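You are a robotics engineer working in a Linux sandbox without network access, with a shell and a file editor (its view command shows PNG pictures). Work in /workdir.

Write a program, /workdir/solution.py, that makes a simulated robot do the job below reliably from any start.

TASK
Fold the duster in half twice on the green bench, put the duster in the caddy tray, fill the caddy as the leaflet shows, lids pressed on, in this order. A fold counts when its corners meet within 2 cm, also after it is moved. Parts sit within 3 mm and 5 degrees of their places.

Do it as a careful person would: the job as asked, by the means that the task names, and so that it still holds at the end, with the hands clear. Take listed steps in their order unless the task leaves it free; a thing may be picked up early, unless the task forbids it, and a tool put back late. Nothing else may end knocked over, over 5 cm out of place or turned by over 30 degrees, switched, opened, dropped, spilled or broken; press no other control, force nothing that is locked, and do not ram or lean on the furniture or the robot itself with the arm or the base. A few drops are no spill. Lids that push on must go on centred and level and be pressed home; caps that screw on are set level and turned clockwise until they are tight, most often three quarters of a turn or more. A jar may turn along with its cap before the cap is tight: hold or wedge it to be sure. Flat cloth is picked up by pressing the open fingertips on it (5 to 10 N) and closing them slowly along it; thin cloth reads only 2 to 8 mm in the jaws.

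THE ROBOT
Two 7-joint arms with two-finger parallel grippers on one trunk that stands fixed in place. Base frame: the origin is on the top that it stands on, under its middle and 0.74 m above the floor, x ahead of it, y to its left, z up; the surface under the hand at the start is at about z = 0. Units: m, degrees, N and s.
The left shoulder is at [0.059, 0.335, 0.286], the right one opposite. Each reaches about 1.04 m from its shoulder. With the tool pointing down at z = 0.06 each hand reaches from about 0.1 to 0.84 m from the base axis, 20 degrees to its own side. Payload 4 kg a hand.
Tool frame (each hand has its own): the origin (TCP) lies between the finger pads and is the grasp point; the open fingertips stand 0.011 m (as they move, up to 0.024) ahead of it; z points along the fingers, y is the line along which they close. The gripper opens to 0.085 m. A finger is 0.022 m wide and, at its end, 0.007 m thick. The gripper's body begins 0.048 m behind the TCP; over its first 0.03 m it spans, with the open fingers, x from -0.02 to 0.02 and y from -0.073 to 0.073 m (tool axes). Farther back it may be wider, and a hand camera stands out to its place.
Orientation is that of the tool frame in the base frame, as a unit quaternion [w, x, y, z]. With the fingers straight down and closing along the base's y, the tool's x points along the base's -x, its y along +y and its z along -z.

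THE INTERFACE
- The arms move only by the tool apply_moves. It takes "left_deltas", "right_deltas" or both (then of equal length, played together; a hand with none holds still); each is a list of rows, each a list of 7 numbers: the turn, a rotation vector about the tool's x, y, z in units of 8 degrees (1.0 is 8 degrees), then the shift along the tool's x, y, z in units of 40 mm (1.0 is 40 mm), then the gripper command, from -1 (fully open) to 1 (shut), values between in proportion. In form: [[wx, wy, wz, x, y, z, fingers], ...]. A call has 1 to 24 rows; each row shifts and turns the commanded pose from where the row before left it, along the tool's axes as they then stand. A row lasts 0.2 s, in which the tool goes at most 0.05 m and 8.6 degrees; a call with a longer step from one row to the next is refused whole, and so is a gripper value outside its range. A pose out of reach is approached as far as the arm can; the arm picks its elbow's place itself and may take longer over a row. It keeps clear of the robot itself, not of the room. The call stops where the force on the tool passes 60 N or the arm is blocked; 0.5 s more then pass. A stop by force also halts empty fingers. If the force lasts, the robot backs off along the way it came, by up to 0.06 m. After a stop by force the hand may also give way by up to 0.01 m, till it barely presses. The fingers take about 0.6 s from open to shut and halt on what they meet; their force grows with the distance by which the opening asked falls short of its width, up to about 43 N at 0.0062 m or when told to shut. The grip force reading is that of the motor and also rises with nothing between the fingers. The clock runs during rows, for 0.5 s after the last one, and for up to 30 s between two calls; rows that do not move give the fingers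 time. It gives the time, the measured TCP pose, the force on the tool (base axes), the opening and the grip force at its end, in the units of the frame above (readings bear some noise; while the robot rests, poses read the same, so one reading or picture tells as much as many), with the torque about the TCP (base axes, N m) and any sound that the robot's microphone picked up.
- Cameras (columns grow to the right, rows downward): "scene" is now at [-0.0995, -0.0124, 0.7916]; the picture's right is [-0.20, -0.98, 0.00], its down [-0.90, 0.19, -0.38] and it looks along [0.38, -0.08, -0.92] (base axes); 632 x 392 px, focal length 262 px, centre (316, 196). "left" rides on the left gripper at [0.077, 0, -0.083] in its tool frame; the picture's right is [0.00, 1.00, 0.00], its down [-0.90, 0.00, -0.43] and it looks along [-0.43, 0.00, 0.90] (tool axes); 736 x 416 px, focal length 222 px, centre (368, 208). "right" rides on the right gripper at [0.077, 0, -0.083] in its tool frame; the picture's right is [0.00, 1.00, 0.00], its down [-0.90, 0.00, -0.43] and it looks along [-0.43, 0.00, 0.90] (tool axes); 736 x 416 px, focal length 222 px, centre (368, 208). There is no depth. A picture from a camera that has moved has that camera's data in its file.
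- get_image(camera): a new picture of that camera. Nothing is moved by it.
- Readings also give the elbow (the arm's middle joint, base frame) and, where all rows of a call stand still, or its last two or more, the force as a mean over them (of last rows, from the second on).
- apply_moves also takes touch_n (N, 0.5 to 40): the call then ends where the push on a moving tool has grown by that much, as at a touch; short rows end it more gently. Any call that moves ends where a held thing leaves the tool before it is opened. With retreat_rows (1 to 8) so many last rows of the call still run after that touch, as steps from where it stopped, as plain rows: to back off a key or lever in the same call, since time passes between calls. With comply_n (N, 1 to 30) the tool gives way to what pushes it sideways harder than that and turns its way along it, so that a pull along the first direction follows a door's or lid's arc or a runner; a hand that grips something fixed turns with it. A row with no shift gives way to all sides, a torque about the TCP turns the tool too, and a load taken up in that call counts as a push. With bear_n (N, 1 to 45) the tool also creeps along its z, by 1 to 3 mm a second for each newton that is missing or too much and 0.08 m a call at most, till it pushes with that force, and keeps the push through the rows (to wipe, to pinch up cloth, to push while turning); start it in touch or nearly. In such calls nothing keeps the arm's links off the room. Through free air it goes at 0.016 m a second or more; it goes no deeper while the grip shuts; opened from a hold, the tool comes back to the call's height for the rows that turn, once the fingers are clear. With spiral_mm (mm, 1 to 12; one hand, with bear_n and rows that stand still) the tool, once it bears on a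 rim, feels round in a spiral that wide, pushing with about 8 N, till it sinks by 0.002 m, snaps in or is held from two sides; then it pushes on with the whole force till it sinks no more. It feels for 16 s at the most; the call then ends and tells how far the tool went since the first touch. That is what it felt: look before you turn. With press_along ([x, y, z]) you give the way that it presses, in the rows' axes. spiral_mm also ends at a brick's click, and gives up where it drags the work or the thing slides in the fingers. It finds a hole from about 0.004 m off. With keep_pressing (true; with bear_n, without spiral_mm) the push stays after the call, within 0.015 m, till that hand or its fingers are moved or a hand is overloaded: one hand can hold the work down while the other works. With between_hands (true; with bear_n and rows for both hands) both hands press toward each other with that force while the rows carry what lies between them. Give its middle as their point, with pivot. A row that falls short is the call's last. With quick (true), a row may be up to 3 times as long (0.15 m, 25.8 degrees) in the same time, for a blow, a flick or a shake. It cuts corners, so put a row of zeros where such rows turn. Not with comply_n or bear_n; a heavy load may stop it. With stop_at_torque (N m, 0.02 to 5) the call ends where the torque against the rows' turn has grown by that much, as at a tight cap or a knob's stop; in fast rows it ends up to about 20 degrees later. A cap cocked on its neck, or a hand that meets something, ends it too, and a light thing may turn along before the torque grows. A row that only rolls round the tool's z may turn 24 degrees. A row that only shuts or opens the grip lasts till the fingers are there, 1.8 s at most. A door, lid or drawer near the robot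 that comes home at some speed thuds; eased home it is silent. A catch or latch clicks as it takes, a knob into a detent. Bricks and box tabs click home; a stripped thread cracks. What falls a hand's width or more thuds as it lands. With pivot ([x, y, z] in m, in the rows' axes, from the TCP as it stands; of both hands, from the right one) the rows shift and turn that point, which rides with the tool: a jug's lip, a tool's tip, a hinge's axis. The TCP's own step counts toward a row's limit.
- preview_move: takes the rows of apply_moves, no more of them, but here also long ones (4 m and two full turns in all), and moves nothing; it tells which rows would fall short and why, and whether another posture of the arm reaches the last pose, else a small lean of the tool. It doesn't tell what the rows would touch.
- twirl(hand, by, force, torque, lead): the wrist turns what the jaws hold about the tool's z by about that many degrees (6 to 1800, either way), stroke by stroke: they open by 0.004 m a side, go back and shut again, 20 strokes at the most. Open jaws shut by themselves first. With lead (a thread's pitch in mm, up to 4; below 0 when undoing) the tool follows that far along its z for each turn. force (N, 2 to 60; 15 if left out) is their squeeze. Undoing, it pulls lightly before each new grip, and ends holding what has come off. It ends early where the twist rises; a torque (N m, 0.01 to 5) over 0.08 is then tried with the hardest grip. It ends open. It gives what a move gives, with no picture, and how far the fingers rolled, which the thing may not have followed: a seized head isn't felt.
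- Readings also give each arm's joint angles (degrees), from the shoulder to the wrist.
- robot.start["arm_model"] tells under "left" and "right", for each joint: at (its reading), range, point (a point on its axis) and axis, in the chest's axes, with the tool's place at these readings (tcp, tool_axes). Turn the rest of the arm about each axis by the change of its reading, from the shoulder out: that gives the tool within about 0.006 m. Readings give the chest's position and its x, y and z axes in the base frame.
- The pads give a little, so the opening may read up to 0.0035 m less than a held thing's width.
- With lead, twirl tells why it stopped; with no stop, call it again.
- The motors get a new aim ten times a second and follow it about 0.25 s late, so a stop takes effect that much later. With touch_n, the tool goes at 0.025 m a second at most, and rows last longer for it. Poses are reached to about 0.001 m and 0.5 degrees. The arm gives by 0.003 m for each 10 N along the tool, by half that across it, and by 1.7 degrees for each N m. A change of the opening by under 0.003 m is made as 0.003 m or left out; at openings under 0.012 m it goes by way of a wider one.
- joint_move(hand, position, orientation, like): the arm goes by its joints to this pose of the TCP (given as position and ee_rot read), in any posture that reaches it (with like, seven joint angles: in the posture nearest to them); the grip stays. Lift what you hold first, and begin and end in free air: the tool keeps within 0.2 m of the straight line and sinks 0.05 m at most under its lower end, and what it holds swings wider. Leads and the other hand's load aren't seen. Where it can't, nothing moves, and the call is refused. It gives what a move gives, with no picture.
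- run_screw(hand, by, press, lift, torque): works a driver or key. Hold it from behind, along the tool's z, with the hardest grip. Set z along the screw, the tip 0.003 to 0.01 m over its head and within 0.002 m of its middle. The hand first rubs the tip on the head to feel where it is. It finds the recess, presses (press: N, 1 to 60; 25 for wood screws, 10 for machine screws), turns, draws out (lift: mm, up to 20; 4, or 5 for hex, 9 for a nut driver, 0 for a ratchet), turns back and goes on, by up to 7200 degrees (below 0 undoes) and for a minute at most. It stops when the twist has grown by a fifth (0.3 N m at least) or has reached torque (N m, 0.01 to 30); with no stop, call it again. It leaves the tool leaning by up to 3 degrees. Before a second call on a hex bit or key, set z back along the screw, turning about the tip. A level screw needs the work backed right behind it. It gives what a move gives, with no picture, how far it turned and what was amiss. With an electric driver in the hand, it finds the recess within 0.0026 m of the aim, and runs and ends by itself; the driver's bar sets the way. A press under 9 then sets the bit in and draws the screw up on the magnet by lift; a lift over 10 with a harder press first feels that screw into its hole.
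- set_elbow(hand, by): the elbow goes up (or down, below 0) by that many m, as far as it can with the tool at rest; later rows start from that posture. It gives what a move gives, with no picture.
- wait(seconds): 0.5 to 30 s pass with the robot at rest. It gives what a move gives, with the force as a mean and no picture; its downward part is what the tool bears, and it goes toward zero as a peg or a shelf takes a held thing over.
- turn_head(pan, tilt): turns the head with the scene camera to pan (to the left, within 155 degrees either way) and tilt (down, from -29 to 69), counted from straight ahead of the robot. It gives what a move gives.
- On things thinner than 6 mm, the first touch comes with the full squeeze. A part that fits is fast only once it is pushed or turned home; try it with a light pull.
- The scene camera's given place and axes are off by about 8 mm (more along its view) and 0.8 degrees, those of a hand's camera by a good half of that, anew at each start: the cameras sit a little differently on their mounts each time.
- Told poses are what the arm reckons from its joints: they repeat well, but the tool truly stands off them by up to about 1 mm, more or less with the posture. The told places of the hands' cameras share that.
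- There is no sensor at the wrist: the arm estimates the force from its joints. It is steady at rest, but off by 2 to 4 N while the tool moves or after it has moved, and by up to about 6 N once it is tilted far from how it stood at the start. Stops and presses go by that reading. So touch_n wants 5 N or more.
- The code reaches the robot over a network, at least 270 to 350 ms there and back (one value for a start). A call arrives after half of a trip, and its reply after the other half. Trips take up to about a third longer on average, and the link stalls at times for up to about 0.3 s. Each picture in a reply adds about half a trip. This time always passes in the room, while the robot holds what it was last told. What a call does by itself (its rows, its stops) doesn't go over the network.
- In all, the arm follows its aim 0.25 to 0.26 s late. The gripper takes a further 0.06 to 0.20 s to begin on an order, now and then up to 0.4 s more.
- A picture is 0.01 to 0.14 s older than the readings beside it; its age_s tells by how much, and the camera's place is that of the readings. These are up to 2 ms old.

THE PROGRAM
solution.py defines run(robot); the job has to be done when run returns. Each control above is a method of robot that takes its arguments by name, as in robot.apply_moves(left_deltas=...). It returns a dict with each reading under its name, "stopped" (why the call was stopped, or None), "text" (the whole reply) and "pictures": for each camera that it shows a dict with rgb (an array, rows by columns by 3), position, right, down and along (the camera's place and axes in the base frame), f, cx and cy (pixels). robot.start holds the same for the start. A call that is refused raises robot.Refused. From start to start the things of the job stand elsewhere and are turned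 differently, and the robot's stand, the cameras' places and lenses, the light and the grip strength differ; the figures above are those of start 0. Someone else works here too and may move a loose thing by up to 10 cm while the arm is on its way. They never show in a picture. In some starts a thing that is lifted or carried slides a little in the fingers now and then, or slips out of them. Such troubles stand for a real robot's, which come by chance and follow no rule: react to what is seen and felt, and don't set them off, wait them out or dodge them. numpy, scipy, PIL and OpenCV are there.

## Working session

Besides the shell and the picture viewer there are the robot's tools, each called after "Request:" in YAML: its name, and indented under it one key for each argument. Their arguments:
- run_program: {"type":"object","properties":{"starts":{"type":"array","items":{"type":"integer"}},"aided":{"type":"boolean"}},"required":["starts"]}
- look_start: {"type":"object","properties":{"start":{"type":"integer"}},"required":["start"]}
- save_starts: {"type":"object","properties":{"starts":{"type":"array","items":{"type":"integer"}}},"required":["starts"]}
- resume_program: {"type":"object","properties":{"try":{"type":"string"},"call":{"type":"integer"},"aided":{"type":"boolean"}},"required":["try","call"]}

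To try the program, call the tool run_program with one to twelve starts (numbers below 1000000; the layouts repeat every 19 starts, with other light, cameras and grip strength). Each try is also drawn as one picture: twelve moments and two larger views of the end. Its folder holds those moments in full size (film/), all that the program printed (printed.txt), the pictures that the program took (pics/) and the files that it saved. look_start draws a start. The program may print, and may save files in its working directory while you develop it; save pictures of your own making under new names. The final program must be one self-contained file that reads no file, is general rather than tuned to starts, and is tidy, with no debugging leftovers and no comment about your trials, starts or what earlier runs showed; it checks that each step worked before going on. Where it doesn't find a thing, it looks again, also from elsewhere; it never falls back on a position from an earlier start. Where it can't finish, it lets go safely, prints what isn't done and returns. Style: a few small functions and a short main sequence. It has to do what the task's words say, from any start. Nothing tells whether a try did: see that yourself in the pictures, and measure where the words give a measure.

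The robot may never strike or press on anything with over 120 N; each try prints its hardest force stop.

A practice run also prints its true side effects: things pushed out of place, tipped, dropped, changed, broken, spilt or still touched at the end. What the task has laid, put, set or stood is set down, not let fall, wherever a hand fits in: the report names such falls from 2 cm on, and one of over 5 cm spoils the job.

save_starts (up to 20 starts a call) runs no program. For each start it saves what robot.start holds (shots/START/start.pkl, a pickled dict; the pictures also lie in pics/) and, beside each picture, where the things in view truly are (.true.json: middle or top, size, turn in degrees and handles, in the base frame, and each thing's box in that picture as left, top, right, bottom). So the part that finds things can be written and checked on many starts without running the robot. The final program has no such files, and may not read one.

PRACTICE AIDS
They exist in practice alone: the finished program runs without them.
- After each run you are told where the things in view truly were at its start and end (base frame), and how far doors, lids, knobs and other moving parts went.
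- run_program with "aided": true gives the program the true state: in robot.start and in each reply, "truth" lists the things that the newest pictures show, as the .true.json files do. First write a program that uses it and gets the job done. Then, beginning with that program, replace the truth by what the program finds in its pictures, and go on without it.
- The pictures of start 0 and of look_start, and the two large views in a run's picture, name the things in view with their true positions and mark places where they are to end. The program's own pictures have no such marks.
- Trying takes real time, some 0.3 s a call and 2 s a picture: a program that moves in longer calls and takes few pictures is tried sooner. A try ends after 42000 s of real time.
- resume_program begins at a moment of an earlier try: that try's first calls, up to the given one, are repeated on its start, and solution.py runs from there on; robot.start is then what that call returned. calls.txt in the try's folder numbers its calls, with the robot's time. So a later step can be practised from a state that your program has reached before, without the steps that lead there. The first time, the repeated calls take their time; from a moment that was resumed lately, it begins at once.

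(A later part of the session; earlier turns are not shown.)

View /workdir/v/a.png

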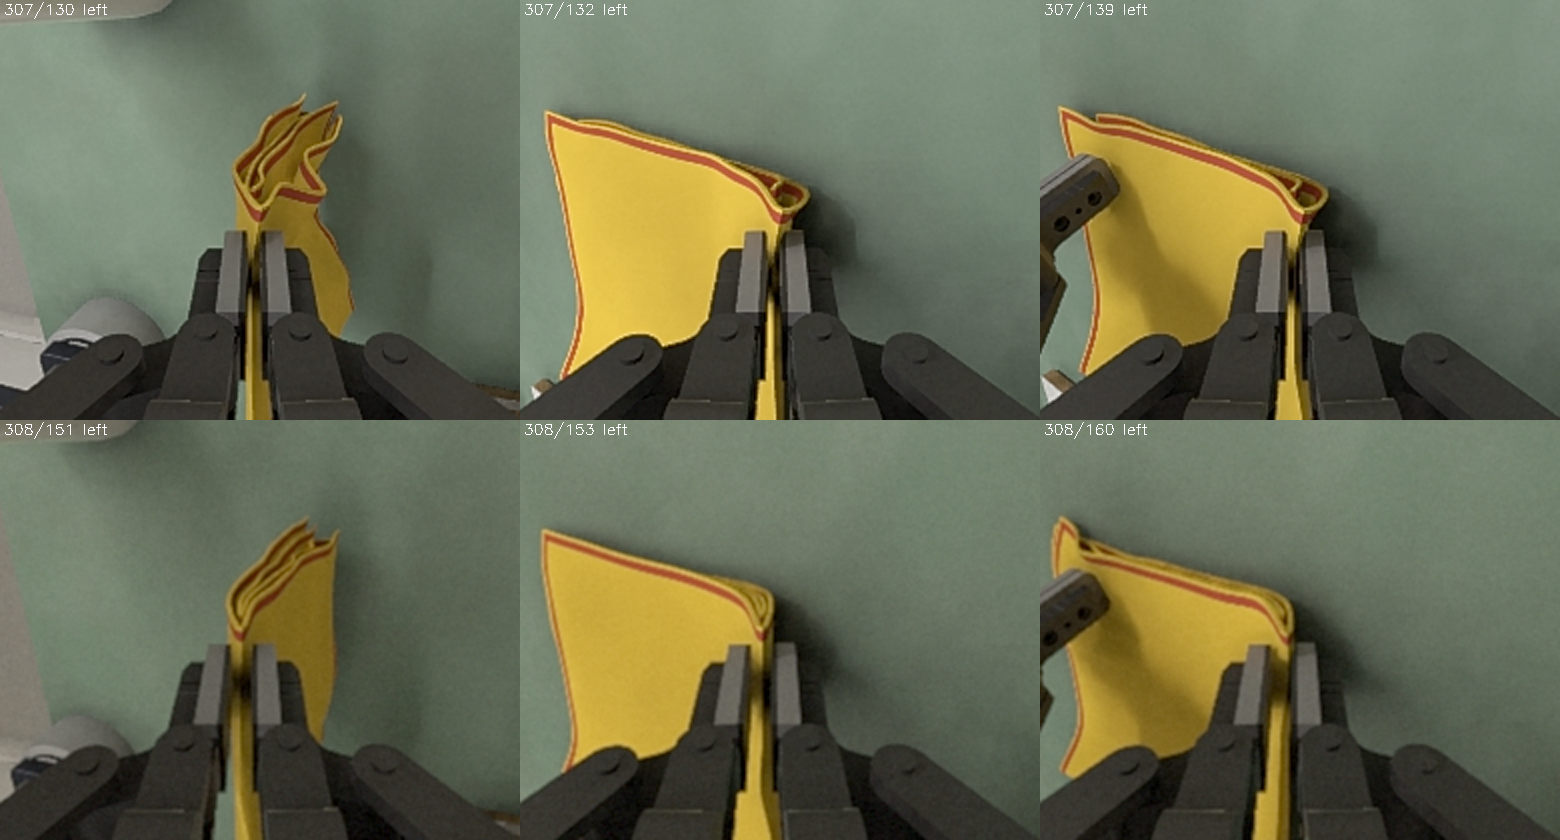

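```bash
cd /workdir; python3 dev/t_f7.py 036 037 038 | sed -E 's/ +/ /g; s/\[ /[/g' | cut -c1-190
```

```text
036:266 [0.0048, 0.0064] P [135 133 137 133] hung [132 136 139 137] x [-12 4 1 -9] laid [131 116 132 132] y [32 32 31 29] end [1 16 0 0] 17
036:268 [0.0045, 0.0032] P [134 132 135 132] hung [133 137 138 137] x [-12 9 9 -8] laid [134 123 132 134] y [24 22 24 22] end [-2 9 0 -2] 12
036:269 [0.006, 0.0044] P [132 134 134 135] hung [131 135 139 139] x [-7 10 12 -6] laid [132 120 134 136] y [24 25 27 25] end [2 14 0 -2] 16
036:272 [0.0056, 0.0044] P [135 133 137 134] hung [131 135 139 138] x [-10 10 7 0] laid [132 122 134 135] y [28 28 28 27] end [3 13 0 -1] 14
036:275 [0.004, 0.0032] P [135 116 131 134] hung [133 123 139 139] x [-7 8 7 -6] laid [134 111 132 134] y [26 26 28 28] end [-1 21 0 -2] 23
036:276 [0.0059, 0.0051] P [135 131 136 132] hung [129 136 140 139] x [-12 10 1 -1] laid [130 118 135 134] y [31 29 26 28] end [4 17 0 0] 17
036:279 [0.0065, 0.0061] P [136 132 137 133] hung [132 136 138 140] x [-8 6 7 0] laid [132 121 133 136] y [31 27 26 28] end [0 12 0 -3] 15
036:280 [0.0044, 0.0033] P [135 131 136 131] hung [133 136 138 137] x [-10 7 8 -3] laid [134 119 132 132] y [27 24 28 28] end [-3 12 0 -1] 16
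036:281 [0.0044, 0.0032] P [134 123 134 131] hung [132 126 137 136] x [-7 5 1 0] laid [133 110 128 131] y [20 10 25 20] end [-5 18 0 -3] 25
036:282 [0.0051, 0.0045] P [134 129 133 133] hung [138 129 133 138] x [-5 -10 9 10] laid [134 130 121 134] y [25 26 34 24] end [-13 -9 0 -13] 16
036:282 [0.0064, 0.0038] P [131 107 132 129] hung [133 119 139 130] x [19 12 -12 -10] laid [116 120 134 129] y [33 6 27 30] end [19 15 0 6] 27
037:285 [0.0053, 0.0048] P [135 132 135 134] hung [130 134 137 137] x [-11 7 8 -6] laid [131 121 133 133] y [33 27 28 28] end [2 12 0 0] 13
037:286 [0.004, 0.0036] P [136 130 134 136] hung [133 134 135 138] x [-5 11 11 -6] laid [133 115 130 134] y [29 28 25 25] end [-3 15 0 -4] 19
037:287 [0.0055, 0.0059] P [138 131 136 132] hung [134 134 137 136] x [-9 9 10 -4] laid [134 124 132 133] y [31 24 28 27] end [-2 8 0 -2] 13
037:289 [0.0046, 0.0027] P [134 133 133 134] hung [131 133 135 137] x [-7 15 15 -2] laid [132 116 133 133] y [30 30 28 29] end [1 16 0 0] 16
037:292 [0.0048, 0.0032] P [136 131 136 132] hung [132 135 137 136] x [-6 9 10 2] laid [132 122 132 132] y [30 23 27 26] end [3 11 0 1] 12
037:293 [0.0038, 0.0046] P [136 130 136 132] hung [129 131 135 134] x [-10 12 13 -2] laid [132 121 133 132] y [35 27 30 32] end [1 12 0 0] 14
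037:301 [0.0044, 0.0044] P [137 115 130 133] hung [133 122 139 136] x [-5 3 2 -5] laid [134 111 134 134] y [24 19 11 19] end [0 23 0 0] 24
038:307 [0.0065, 0.0043] P [136 125 134 132] hung [132 124 139 136] x [-10 11 8 -14] laid [130 115 136 134] y [33 28 25 22] end [5 21 0 2] 21
038:308 [0.0064, 0.0032] P [135 132 131 132] hung [133 135 135 140] x [-4 13 9 -1] laid [132 125 133 136] y [31 22 16 25] end [3 9 0 0] 15
038:309 [0.0071, 0.0037] P [140 127 134 135] hung [132 124 138 136] x [-8 7 8 0] laid [133 115 135 134] y [30 26 22 24] end [3 19 0 2] 19
038:313 [0.0053, 0.0048] P [137 131 133 134] hung [131 134 136 139] x [-7 12 11 -7] laid [131 120 133 135] y [31 25 22 26] end [3 12 0 0] 14
038:315 [0.006, 0.0036] P [135 130 135 133] hung [131 134 138 138] x [-14 9 10 -15] laid [132 123 135 137] y [31 25 22 24] end [4 12 0 -1] 13
038:317 [0.0039, 0.0047] P [136 124 134 136] hung [131 132 138 138] x [-5 14 12 1] laid [132 119 134 134] y [32 29 29 29] end [4 14 0 1] 14
038:320 [0.0076, 0.0036] P [138 126 133 134] hung [131 131 138 135] x [-5 3 2 -2] laid [131 119 134 134] y [27 25 22 21] end [3 15 0 1] 15
038:321 [0.0058, 0.0038] P [135 130 136 132] hung [131 132 140 139] x [-8 6 5 -8] laid [132 124 137 138] y [32 24 22 24] end [7 12 0 0] 13
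```

```bash
cd /workdir; cat > dev/t_f8.py <<'E'
# shear of the first fold, in the frame of the hands
import sys,re,glob,numpy as np; sys.path.insert(0,'/workdir/dev')
from rec import *; from scipy.spatial.transform import Rotation as R
def tip(st,h):
    w,x,y,z=st[h+'_ee_rot']; M=R.from_quat([x,y,z,w]).as_matrix(); return np.array(st[h+'_position'])+M[:,2]*.0245,M
for run in sys.argv[1:]:
  for d in sorted(glob.glob(f'/workdir/runs/{run}_start*')):
    seg=re.split(r'VIEW ',open(d+'/log.txt').read()); K=calls(d)
    for a,b in zip(seg[1:],seg[2:]):
        if ' L None ' in a.split('\n')[0] and ' L 2 ' in b.split('\n')[0] and ' laid ' in a:
            out=[]
            for t in('pinched','hung','laid'):
                m=re.search(t+r' (\d+) (\[.*?\]) (\[.*\]\])',a); C=np.array(eval(m[3]),float); n=int(m[1]); st=[k[2] for k in K[:n+1] if 'left_position' in k[2]][-1]
                (L,ML),(Rt,MR)=tip(st,'left'),tip(st,'right'); u=(L-Rt)*[1,1,0]; span=np.linalg.norm(u); u/=span; s=C@u+span*500
                if t=='pinched': out+=[f"yaw {np.degrees(np.arctan2(u[1],u[0])):.0f} lean {np.degrees(np.arcsin(ML[:,2]@u)):.0f},{np.degrees(np.arcsin(MR[:,2]@u)):.0f} span {span*1000:.0f}"]
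                out+=[t[0]+str(np.round(s-np.sign(s)*146).astype(int).tolist()).replace(' ','')]
            g=re.search(r'GAP (\S+)',b); print(d[-12:].replace('_start',':'),*out,'shear',round((s[1]-s[2]+s[0]-s[3])/2),g and g[1],m[2])
E
python3 dev/t_f8.py 036 037 038
```

```text
036:266 yaw 94 lean -4,2 span 248 p[-3,3,5,5] h[-3,2,5,1] l[-2,3,6,1] shear -3 [7,4] [0.0024, 0.0024]
036:268 yaw 94 lean -3,3 span 249 p[-8,-14,4,0] h[-4,0,-1,4] l[-3,0,1,0] shear -2 [2,4] [0.0026, 0.0026]
036:269 yaw 97 lean -1,5 span 246 p[0,1,9,3] h[4,6,2,1] l[4,7,7,2] shear 1 [19,3] [0.0024, 0.002]
036:272 yaw 101 lean -3,3 span 250 p[-6,0,6,0] h[-3,1,5,1] l[-3,2,6,-1] shear -3 [5,3] [0.0024, 0.0024]
036:275 yaw 95 lean -1,4 span 246 p[-9,-9,9,3] h[-1,4,5,0] l[-1,5,7,0] shear -1 [5,4] [0.0024, 0.0024]
036:276 yaw 100 lean -3,8 span 245 p[-7,-3,0,-2] h[-5,-1,0,-1] l[-8,-4,-1,-3] shear -4 [4,6] [0.0024, 0.0024]
036:278 yaw 86 lean -3,3 span 247 p[-8,-3,7,14] h[-4,-6,4,0] l[-7,-4,4,-2] shear -7 [10,7] [0.0023, 0.002]
036:279 yaw 92 lean -3,3 span 250 p[-12,-17,3,-2] h[-3,0,3,1] l[-6,-2,1,-2] shear -4 [5,4] [0.0024, 0.0024]
036:280 yaw 90 lean -3,3 span 250 p[-7,-11,4,0] h[-3,0,2,2] l[-2,1,4,3] shear -4 [4,5] [0.0024, 0.0024]
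036:281 yaw 87 lean -3,3 span 250 p[0,-8,5,17] h[-1,-6,2,2] l[-1,-8,2,1] shear -6 [14,6] [0.0024, 0.002]
036:282 yaw 92 lean -3,2 span 247 p[-2,6,-5,3] h[2,5,5,-1] l[-1,4,5,0] shear -292 [7,7] [0.0026, 0.0026]
036:282 yaw 93 lean -3,7 span 248 p[4,-22,7,3] h[0,-22,-1,-1] l[-6,-26,-3,-2] shear 279 [34,3] [0.0026, 0.0026]
037:285 yaw 87 lean -4,-1 span 246 p[-3,2,2,-1] h[-3,-1,-2,-2] l[-3,2,1,-2] shear 0 [4,3] [0.0027, 0.002]
037:286 yaw 89 lean -0,3 span 247 p[-8,-16,3,0] h[-5,-1,-1,1] l[-4,0,3,1] shear -4 [4,7] [0.0024, 0.002]
037:287 yaw 85 lean -3,3 span 245 p[-7,-2,4,0] h[-3,-2,1,2] l[-4,-1,4,1] shear -5 [6,7] [0.0024, 0.0024]
037:288 yaw 83 lean -0,3 span 247 p[-5,-2,3,3] h[-1,1,-1,9] l[-1,1,1,7] shear -5 [4,18] [0.002, 0.0023]
037:289 yaw 90 lean -3,3 span 250 p[-6,-2,4,0] h[-1,-1,-6,-2] l[-2,0,1,-3] shear 0 [2,3] [0.0023, 0.0023]
037:290 yaw 91 lean -3,3 span 232 p[-3,1,-49,8] h[0,-3,-37,5] l[0,-4,-39,7] shear 14 [42,7] [0.0024, 0.0024]
037:292 yaw 84 lean -2,5 span 246 p[-8,-4,5,1] h[-5,-4,-2,0] l[-5,-2,2,-2] shear -4 [5,5] [0.0027, 0.0024]
037:293 yaw 88 lean -3,3 span 243 p[-4,0,6,0] h[-4,-4,-1,-1] l[-6,-3,3,-1] shear -5 [7,5] [0.0024, 0.0024]
037:301 yaw 88 lean -3,3 span 246 p[-8,-8,4,-1] h[1,-6,6,2] l[-2,3,7,2] shear -4 [11,5] [0.0024, 0.0027]
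037:303 yaw 98 lean -3,4 span 249 p[1,4,1,1] h[-2,-13,-1,-4] l[-3,-10,1,-4] shear -5 [12,3] [0.0023, 0.0021]
038:305 yaw 99 lean 7,3 span 250 p[-6,-5,1,4] h[-6,-6,-4,2] l[-5,-5,3,-1] shear -6 [8,5] [0.0028, 0.0028]
038:307 yaw 83 lean -1,3 span 245 p[-5,-3,7,6] h[-2,-2,4,7] l[-4,-1,7,3] shear -7 [8,9] [0.0024, 0.0027]
038:308 yaw 78 lean -3,3 span 249 p[-6,0,-7,-4] h[-6,-4,-9,-2] l[-6,-1,-3,-1] shear -1 [6,5] [0.0024, 0.002]
038:309 yaw 84 lean -3,3 span 244 p[-5,0,5,8] h[-2,-2,2,4] l[-5,0,6,3] shear -7 [7,8] [0.0024, 0.0024]
038:310 yaw 86 lean -3,3 span 241 p[-8,-5,6,2] h[-6,-4,-1,1] l[-6,-2,3,-1] shear -5 [7,7] [0.0023, 0.002]
038:313 yaw 68 lean -0,3 span 249 p[-7,-2,1,-3] h[-4,-3,-2,-1] l[-5,-2,-1,-2] shear -2 [2,5] [0.0024, 0.002]
038:315 yaw 75 lean 0,3 span 250 p[-5,-1,5,0] h[-3,-2,-1,-1] l[-3,-1,3,0] shear -4 [5,5] [0.0024, 0.0024]
038:317 yaw 82 lean -3,-3 span 246 p[-6,-3,4,0] h[-2,-3,2,2] l[-4,-1,5,1] shear -6 [7,6] [0.0023, 0.0021]
038:320 yaw 87 lean -3,7 span 244 p[-8,-6,6,3] h[1,-4,2,5] l[-3,-1,6,5] shear -7 [7,9] [0.0024, 0.0024]
038:321 yaw 75 lean -0,3 span 249 p[-6,-2,7,2] h[-2,-1,5,1] l[-3,1,6,1] shear -5 [5,5] [0.0026, 0.0026]
```

```bash
cd /workdir; python3 dev/views.py 038 5 0.62 305:46,61,76,91,106,121,136,151,165,179 316:62,79,106,121,136,152,167,183,241,257
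```

```text
(no output)
```

View /workdir/v/a.png

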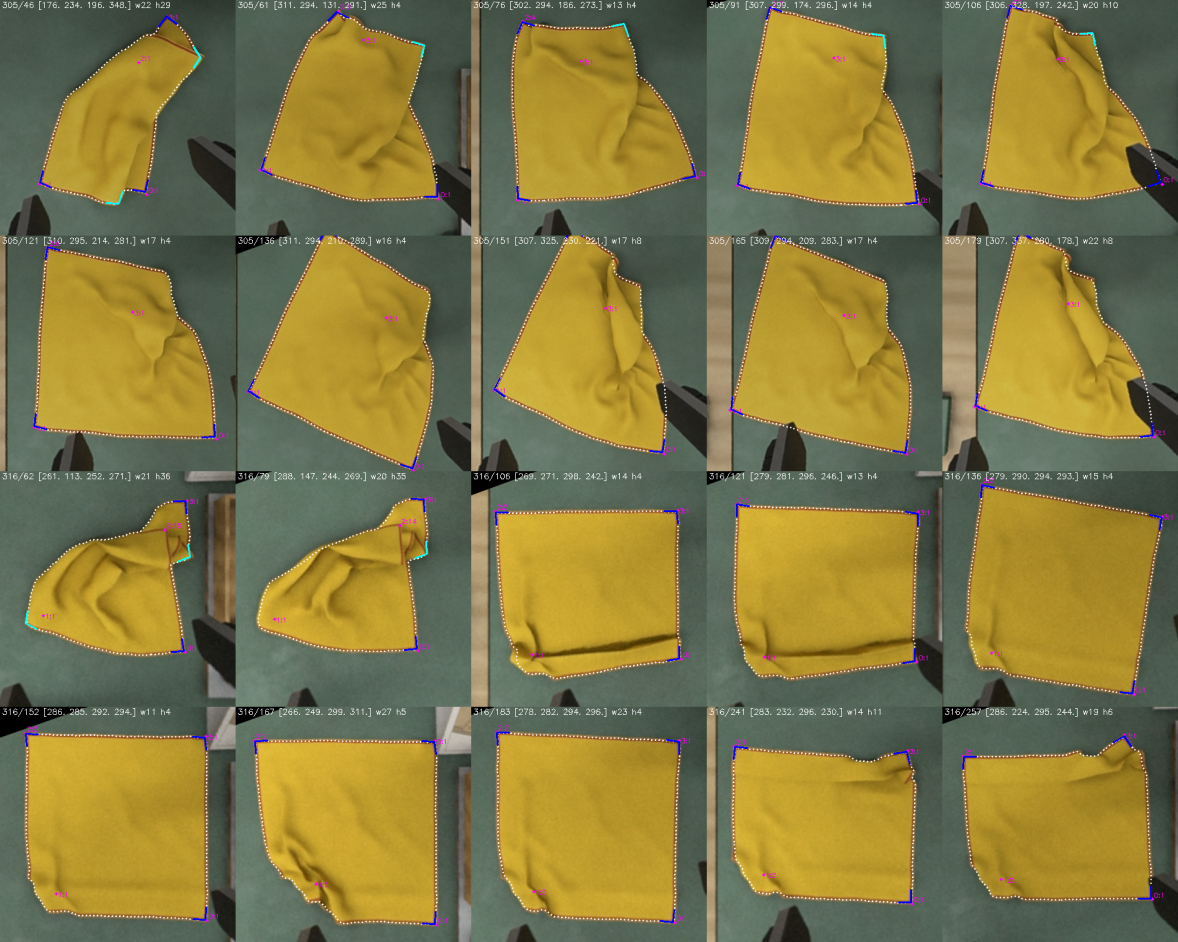

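```bash
cd /workdir; python3 dev/views.py 038 5 0.62 322:34,49,64,79,107,123,138,170,197,212,227,242,268,283 316:32,47 320:32,47,62 305:31; grep -E "drag" runs/038_start322/log.txt | cut -c10- | tr '\n' ' '
```

```text
 drag [385,585] [650,560]  drag [488,460] [420,230]  drag [567,389] [650,560]  drag [307,389] [280,230]  drag [553,356] [650,560]  drag [338,436] [250,394]  drag [320,358] [280,230]  drag [488,520] [546,580]  drag [274,506] [250,554]  drag [301,564] [250,580]  drag [537,615] [650,560] 
```

View /workdir/v/a.png

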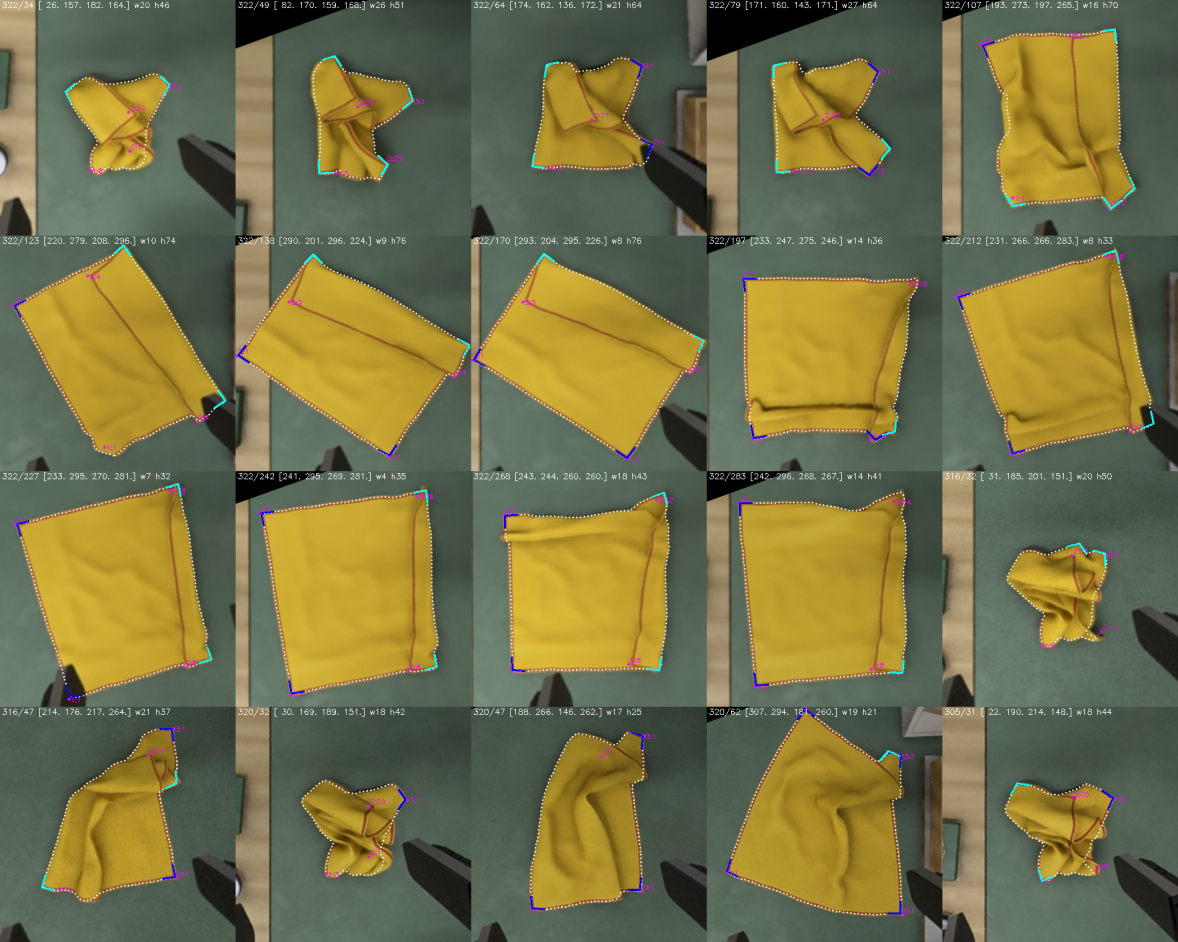

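```bash
cd /workdir/dev; python3 t_cache.py 038; cat > t_cor.py <<'E'
from cached import *
import collections
T=collections.Counter(); F=[]
for key,V,C,o in cached(*sys.argv[1:]):
    if V.open or V.layers: continue
    for c in V.corners:
        i=np.argmin(norm(V.outline-c.point)); h=np.roll(V.rim[1],19-i); share=min(h[:19].mean(),h[20:39].mean()); d=norm((C-c.point)[:,:2]); k=d.argmin()
        kind='flat' if d[k]<.008 and C[k,2]<.006 else 'raised' if d[k]<.014 else 'false'
        T[kind,bool(c.hemmed),'rim' if share>.85 else 'half' if share>.5 else 'no']+=1
        if kind=='false' and share>.85: F.append(key[1:]+('h' if c.hemmed else ''))
for k in sorted(T): print(k,T[k])
print(F)
E
python3 t_cor.py 032 033 034 035 036 037 038
```

```text
038 115
('false', False, 'half') 14
('false', False, 'no') 439
('false', False, 'rim') 108
('false', True, 'rim') 3
('flat', False, 'half') 6
('flat', False, 'no') 23
('flat', False, 'rim') 48
('flat', True, 'half') 2
('flat', True, 'rim') 357
('raised', False, 'half') 8
('raised', False, 'no') 12
('raised', False, 'rim') 36
('raised', True, 'rim') 12
['32:94:47', '33:130:147', '33:130:147', '33:130:147', '33:132:220', '33:145:273', '33:145:273', '33:145:273', '33:149:241', '33:149:241', '33:151:265', '33:151:265', '33:170:118h', '33:170:133h', '33:77:157', '33:77:157', '33:77:157', '33:80:145', '33:80:145', '33:80:145', '34:221:281', '34:221:281', '34:221:281', '34:225:225', '34:225:225', '34:225:225', '34:227:198', '34:227:198', '34:227:198', '34:244:199', '34:244:199', '34:244:199', '34:263:145', '34:263:145', '34:263:145', '35:199:30', '36:266:231', '36:266:231', '36:266:231', '36:268:150', '36:268:150', '36:268:150', '36:269:159', '36:269:159', '36:269:159', '36:272:229', '36:272:229', '36:272:229', '36:275:158', '36:275:158',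 '36:275:158', '36:276:32', '36:276:148', '36:276:148', '36:276:148', '36:278:199', '36:278:199', '36:279:187', '36:279:187', '36:280:148', '36:280:148', '36:282:216', '36:282:216', '36:282:216', '36:282:554', '36:282:554', '36:284:144h', '36:284:279', '37:285:137', '37:285:137', '37:285:137', '37:286:244', '37:286:244', '37:286:244', '37:287:138', '37:287:138', '37:287:138', '37:288:213', '37:288:213', '37:288:213', '37:289:181', '37:289:181', '37:289:181', '37:292:154', '37:292:154', '37:292:154', '37:293:137', '37:293:137', '37:293:137', '37:301:244', '37:301:244', '37:301:244', '38:307:169', '38:307:169', '38:307:169', '38:308:189', '38:308:189', '38:310:172', '38:310:172', '38:310:172', '38:313:193', '38:313:193', '38:315:204', '38:315:204', '38:315:204', '38:317:149', '38:317:149', '38:317:149', '38:320:162', '38:320:162', '38:320:162']
```

```bash
cd /workdir && cp src/85_cloth.py dev/old_85_v3.py && cat >> dev/ed.py <<'E'
def swap(p,**new):
    import re
    p=[f for f in __import__('glob').glob('/workdir/src/*.py') if p in f][0]; s=open(p).read()
    for name,text in new.items():
        m=re.search(r'^def '+name+r'\(.*?(?=^def |^class |^# ---|^@|\Z)',s,re.S|re.M); s=s[:m.start()]+(text.strip('\n')+'\n\n\n' if text else '')+s[m.end():]
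    open(p,'w').write(s.rstrip('\n')+'\n')
E
python3 - <<'E'
import sys,re; sys.path.insert(0,'dev')
from ed import *
swap('85_cloth',pinning='',tauten='',
lay='''
def lay(rig, up, down, off):
    carry(rig, up)
    cnote(rig, 'hung', HANDS)
    carry(rig, down, 0.08)
    cnote(rig, 'laid', HANDS)
    release(rig, off)
''',
take_both_layers='''
def take_both_layers(rig, grips):
    """Pinch the doubled duster at its crease, and lift that to raise both layers into a ridge for the other hand.

    That hand starts off the middle, which leaves more of the outer layer on the side that has to go round underneath."""
    aside = 0.005 * unit(np.cross(Z, grips["left"][:3, 3] - grips["right"][:3, 3]))
    for hand, opening, least, forces in (("right", 0.045, 0.0022, (7, 10, 10)), ("left", 0.04, 0.0031, (5, 8, 10))):
        for force in forces:
            rig.jaws({hand: opening})
            if hand == "left":
                for mover, step in (("right", 0.03 * Z), ("right", 0.003 * Z), ("left", 0.005 * Z + aside)):
                    rig.glide({mover: [shifted(grips[mover], step)]}, 0.05)
            shut_on(rig, [hand], force := on_top(rig, [hand], force), {hand: shifted(rig.tool(hand), -aside * (hand == "left"))})
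            if rig.width(hand) >= least:
                break
            log('ACT regrip' + hand[0])
            rub(rig, [hand], opening, force)
            rig.glide({hand: [shifted(grips[hand], (0.04 if hand == "left" else 0.006) * Z)]}, 0.05)
        else:
            raise Trouble("the fingers hold only one layer of the duster")
    cnote(rig, 'pinched', HANDS)
''',
fold_again='''
def fold_again(rig, view):
    """Fold the doubled duster across."""
    ends = (view.quad + np.roll(view.quad, -1, axis=0))[np.argsort(view.size)[2:]] / 2
    ends, end = ends[np.argsort(ends @ view.folds().sum(axis=0))], beside(rig, (rig.room.board[0, 3] + 0.39) / 2, 0.31)
    grips, up, down, off = halving(rig, ends + np.outer([-0.025, 0.012], unit(ends[0] - ends[1])), end, 88)
    come_down(rig, view, grips, up + down + off, 0.045)
    rig.glide({"left": [shifted(rig.tool("left"), 0.04 * Z)]}, 0.08)
    take_both_layers(rig, grips)
    lay(rig, up, down, off)
    return end + 0.06 * heading(170)
''',
hang='''
def roomiest(rig, view):
    """The spot on the duster where the fingers have most room."""
    spots = view.points(np.argwhere(grown(view.mask, -12))[::50])
    return spots[np.argmax(rig.gaps(spots[:, None] * [1, 1, 0] + 0.05 * Z, 0).clip(max=0.045) - 0.02 * norm(beside(rig, 0.3, 0.4) - spots))]


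def hang(rig, spot, yaw):
    """Lift the duster by one spot till it falls open, and trail it onto the bench."""
    spot = level(spot, ground(rig, spot[None])[0] + 0.04)
    trail = [(beside(rig, x, y) + z * Z, 270, 0, roll) for x, y, z, roll in
             ((0.27, 0.42, 0.39, 0), (0.28, 0.42, 0.335, 0), (0.58, 0.39, 0.04, 30), (0.65, 0.38, 0.008, 35))]
    above, *moves = (holding(rig, [{"left": hold}])[0] for hold in [(spot, yaw, 0, 0), (level(spot, 0.15), yaw, 0, 0), *trail])
    rig.jaws({"left": 0.035})
    rig.travel("left", above["left"], *(move["left"] for move in moves))
    rig.glide({"left": [shifted(above["left"], -0.055 * Z)]}, 0.015, touch_n=6)
    shut_on(rig, ["left"], 7)
    log('ACT H%d' % yaw + mm([rig.width('left') * 10]))
    carry(rig, moves[:2], 0.15)
    cnote(rig, 'hung', ['left'])
    carry(rig, moves[2:], 0.12)
    release(rig, stepped(moves[-1], 0.06 * Z), 0.025)
    return beside(rig, 0.48, 0.4)
''',
lift_open='''
def lift_open(rig, view, attempt):
    """Open the duster by lifting it: by two corners, or by one, or else by any spot."""
    if on_bench(rig, view):
        for left, right in edge_pairs(view, True):
            if left.hemmed and right.hemmed:
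                with suppress(NoRoom):
                    return spread(rig, view, left, right)
        for corner in sorted(view.corners, key=lambda c: -view.plain(c, *c.sides).astype(int) - view.plain(c, *c.sides[::-1])):
            if corner.hemmed:
                with suppress(NoRoom):
                    inward = unit(corner.sides.sum(axis=0))
                    return hang(rig, corner.point + 0.028 * inward, (bearing(inward) - 35) % 180 + 125)
    with suppress(NoRoom):
        return hang(rig, roomiest(rig, view), 200)
    return draw_out(rig, view)
''')
sub('85_cloth','''    lay(rig, up, down)
    release(rig, off)
''','''    lay(rig, up, down, off)
''','return lift_open(rig, view, afresh=attempt % 3 == 2 and not view.open)','return lift_open(rig, view, attempt)',
'''    least = 35 if fussy and view.open else -10    # spreading it sideways as well would crease it both ways
''','','least < bearing(line) < 150','-10 < bearing(line) < 150',
'(corner, goal, 1 + 0.6 * corner.hemmed) for corner in view.corners for goal in goals]',
'(corner, goal, 1.6 if corner.hemmed else 0.6 + 0.4 * view.hemmed_at(corner.point)) for corner in view.corners for goal in goals]',
'-view.plain(c, *c.sides).astype(int) - view.plain(c, *c.sides[::-1])','-sum(view.plain(c, *sides) for sides in (c.sides, c.sides[::-1]))')
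sub('80_cloth_see','np.roll(self.rim[1], 19 - i)[:39].mean() > 0.88 if self.open','self.hemmed_at(corner.point) if self.open',
'''    def folds(self):''','''    def hemmed_at(self, point):
        return np.roll(self.rim[1], 19 - np.argmin(norm(self.outline - point)))[:39].mean() > 0.88

    def folds(self):''')
E
ONLY="f2 hang r4 tray kite h4" bash dev/dry.sh "0 1 3 4" "6 7 12 18"
```

```text
0 [ 0.42 -0.11] | hang S-[40,40] 74s | f2 65s | r4 52s | h4 52s | tray !the duster is out of reach 11s | kite !the right arm has no clear way to [ 0.38 -0.06  0.2 ] 0s
1 [ 0.36 -0.16] | hang S-[40,40] 73s | f2 68s | r4 51s | h4 48s | tray !the duster is out of reach 11s | kite !the right arm has no clear way to [ 0.32 -0.11  0.2 ] 0s
3 [ 0.36 -0.16] | hang 48s | f2 60s | r4 51s | h4 48s | tray !the duster is out of reach 11s | kite !the right arm has no clear way to [ 0.32 -0.11  0.2 ] 0s
4 [ 0.42 -0.16] | hang S-[40,40] 72s | f2 65s | r4 53s | h4 47s | tray !the duster is out of reach 10s | kite !the right arm has no clear way to [ 0.38 -0.11  0.2 ] 0s
6 [ 0.42 -0.21] | hang S-[40,40] 86s | f2 66s | r4 53s | h4 49s | tray !the duster is out of reach 11s | kite !the right arm has no clear way to [ 0.38 -0.16  0.2 ] 0s
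7 [ 0.42 -0.11] | hang S-[40,40] 73s | f2 65s | r4 53s | h4 48s | tray !the duster is out of reach 18s | kite !the right arm has no clear way to [ 0.38 -0.06  0.2 ] 0s
12 [ 0.42 -0.21] | hang S+[40,40] 86s | f2 65s | r4 53s | h4 50s | tray !the duster is out of reach 11s | kite !the right arm has no clear way to [ 0.38 -0.16  0.2 ] 0s
18 [ 0.42 -0.16] | hang 48s | f2 58s | r4 56s | h4 48s | tray !the duster is out of reach 10s | kite !the right arm has no clear way to [ 0.38 -0.11  0.2 ] 0s
```

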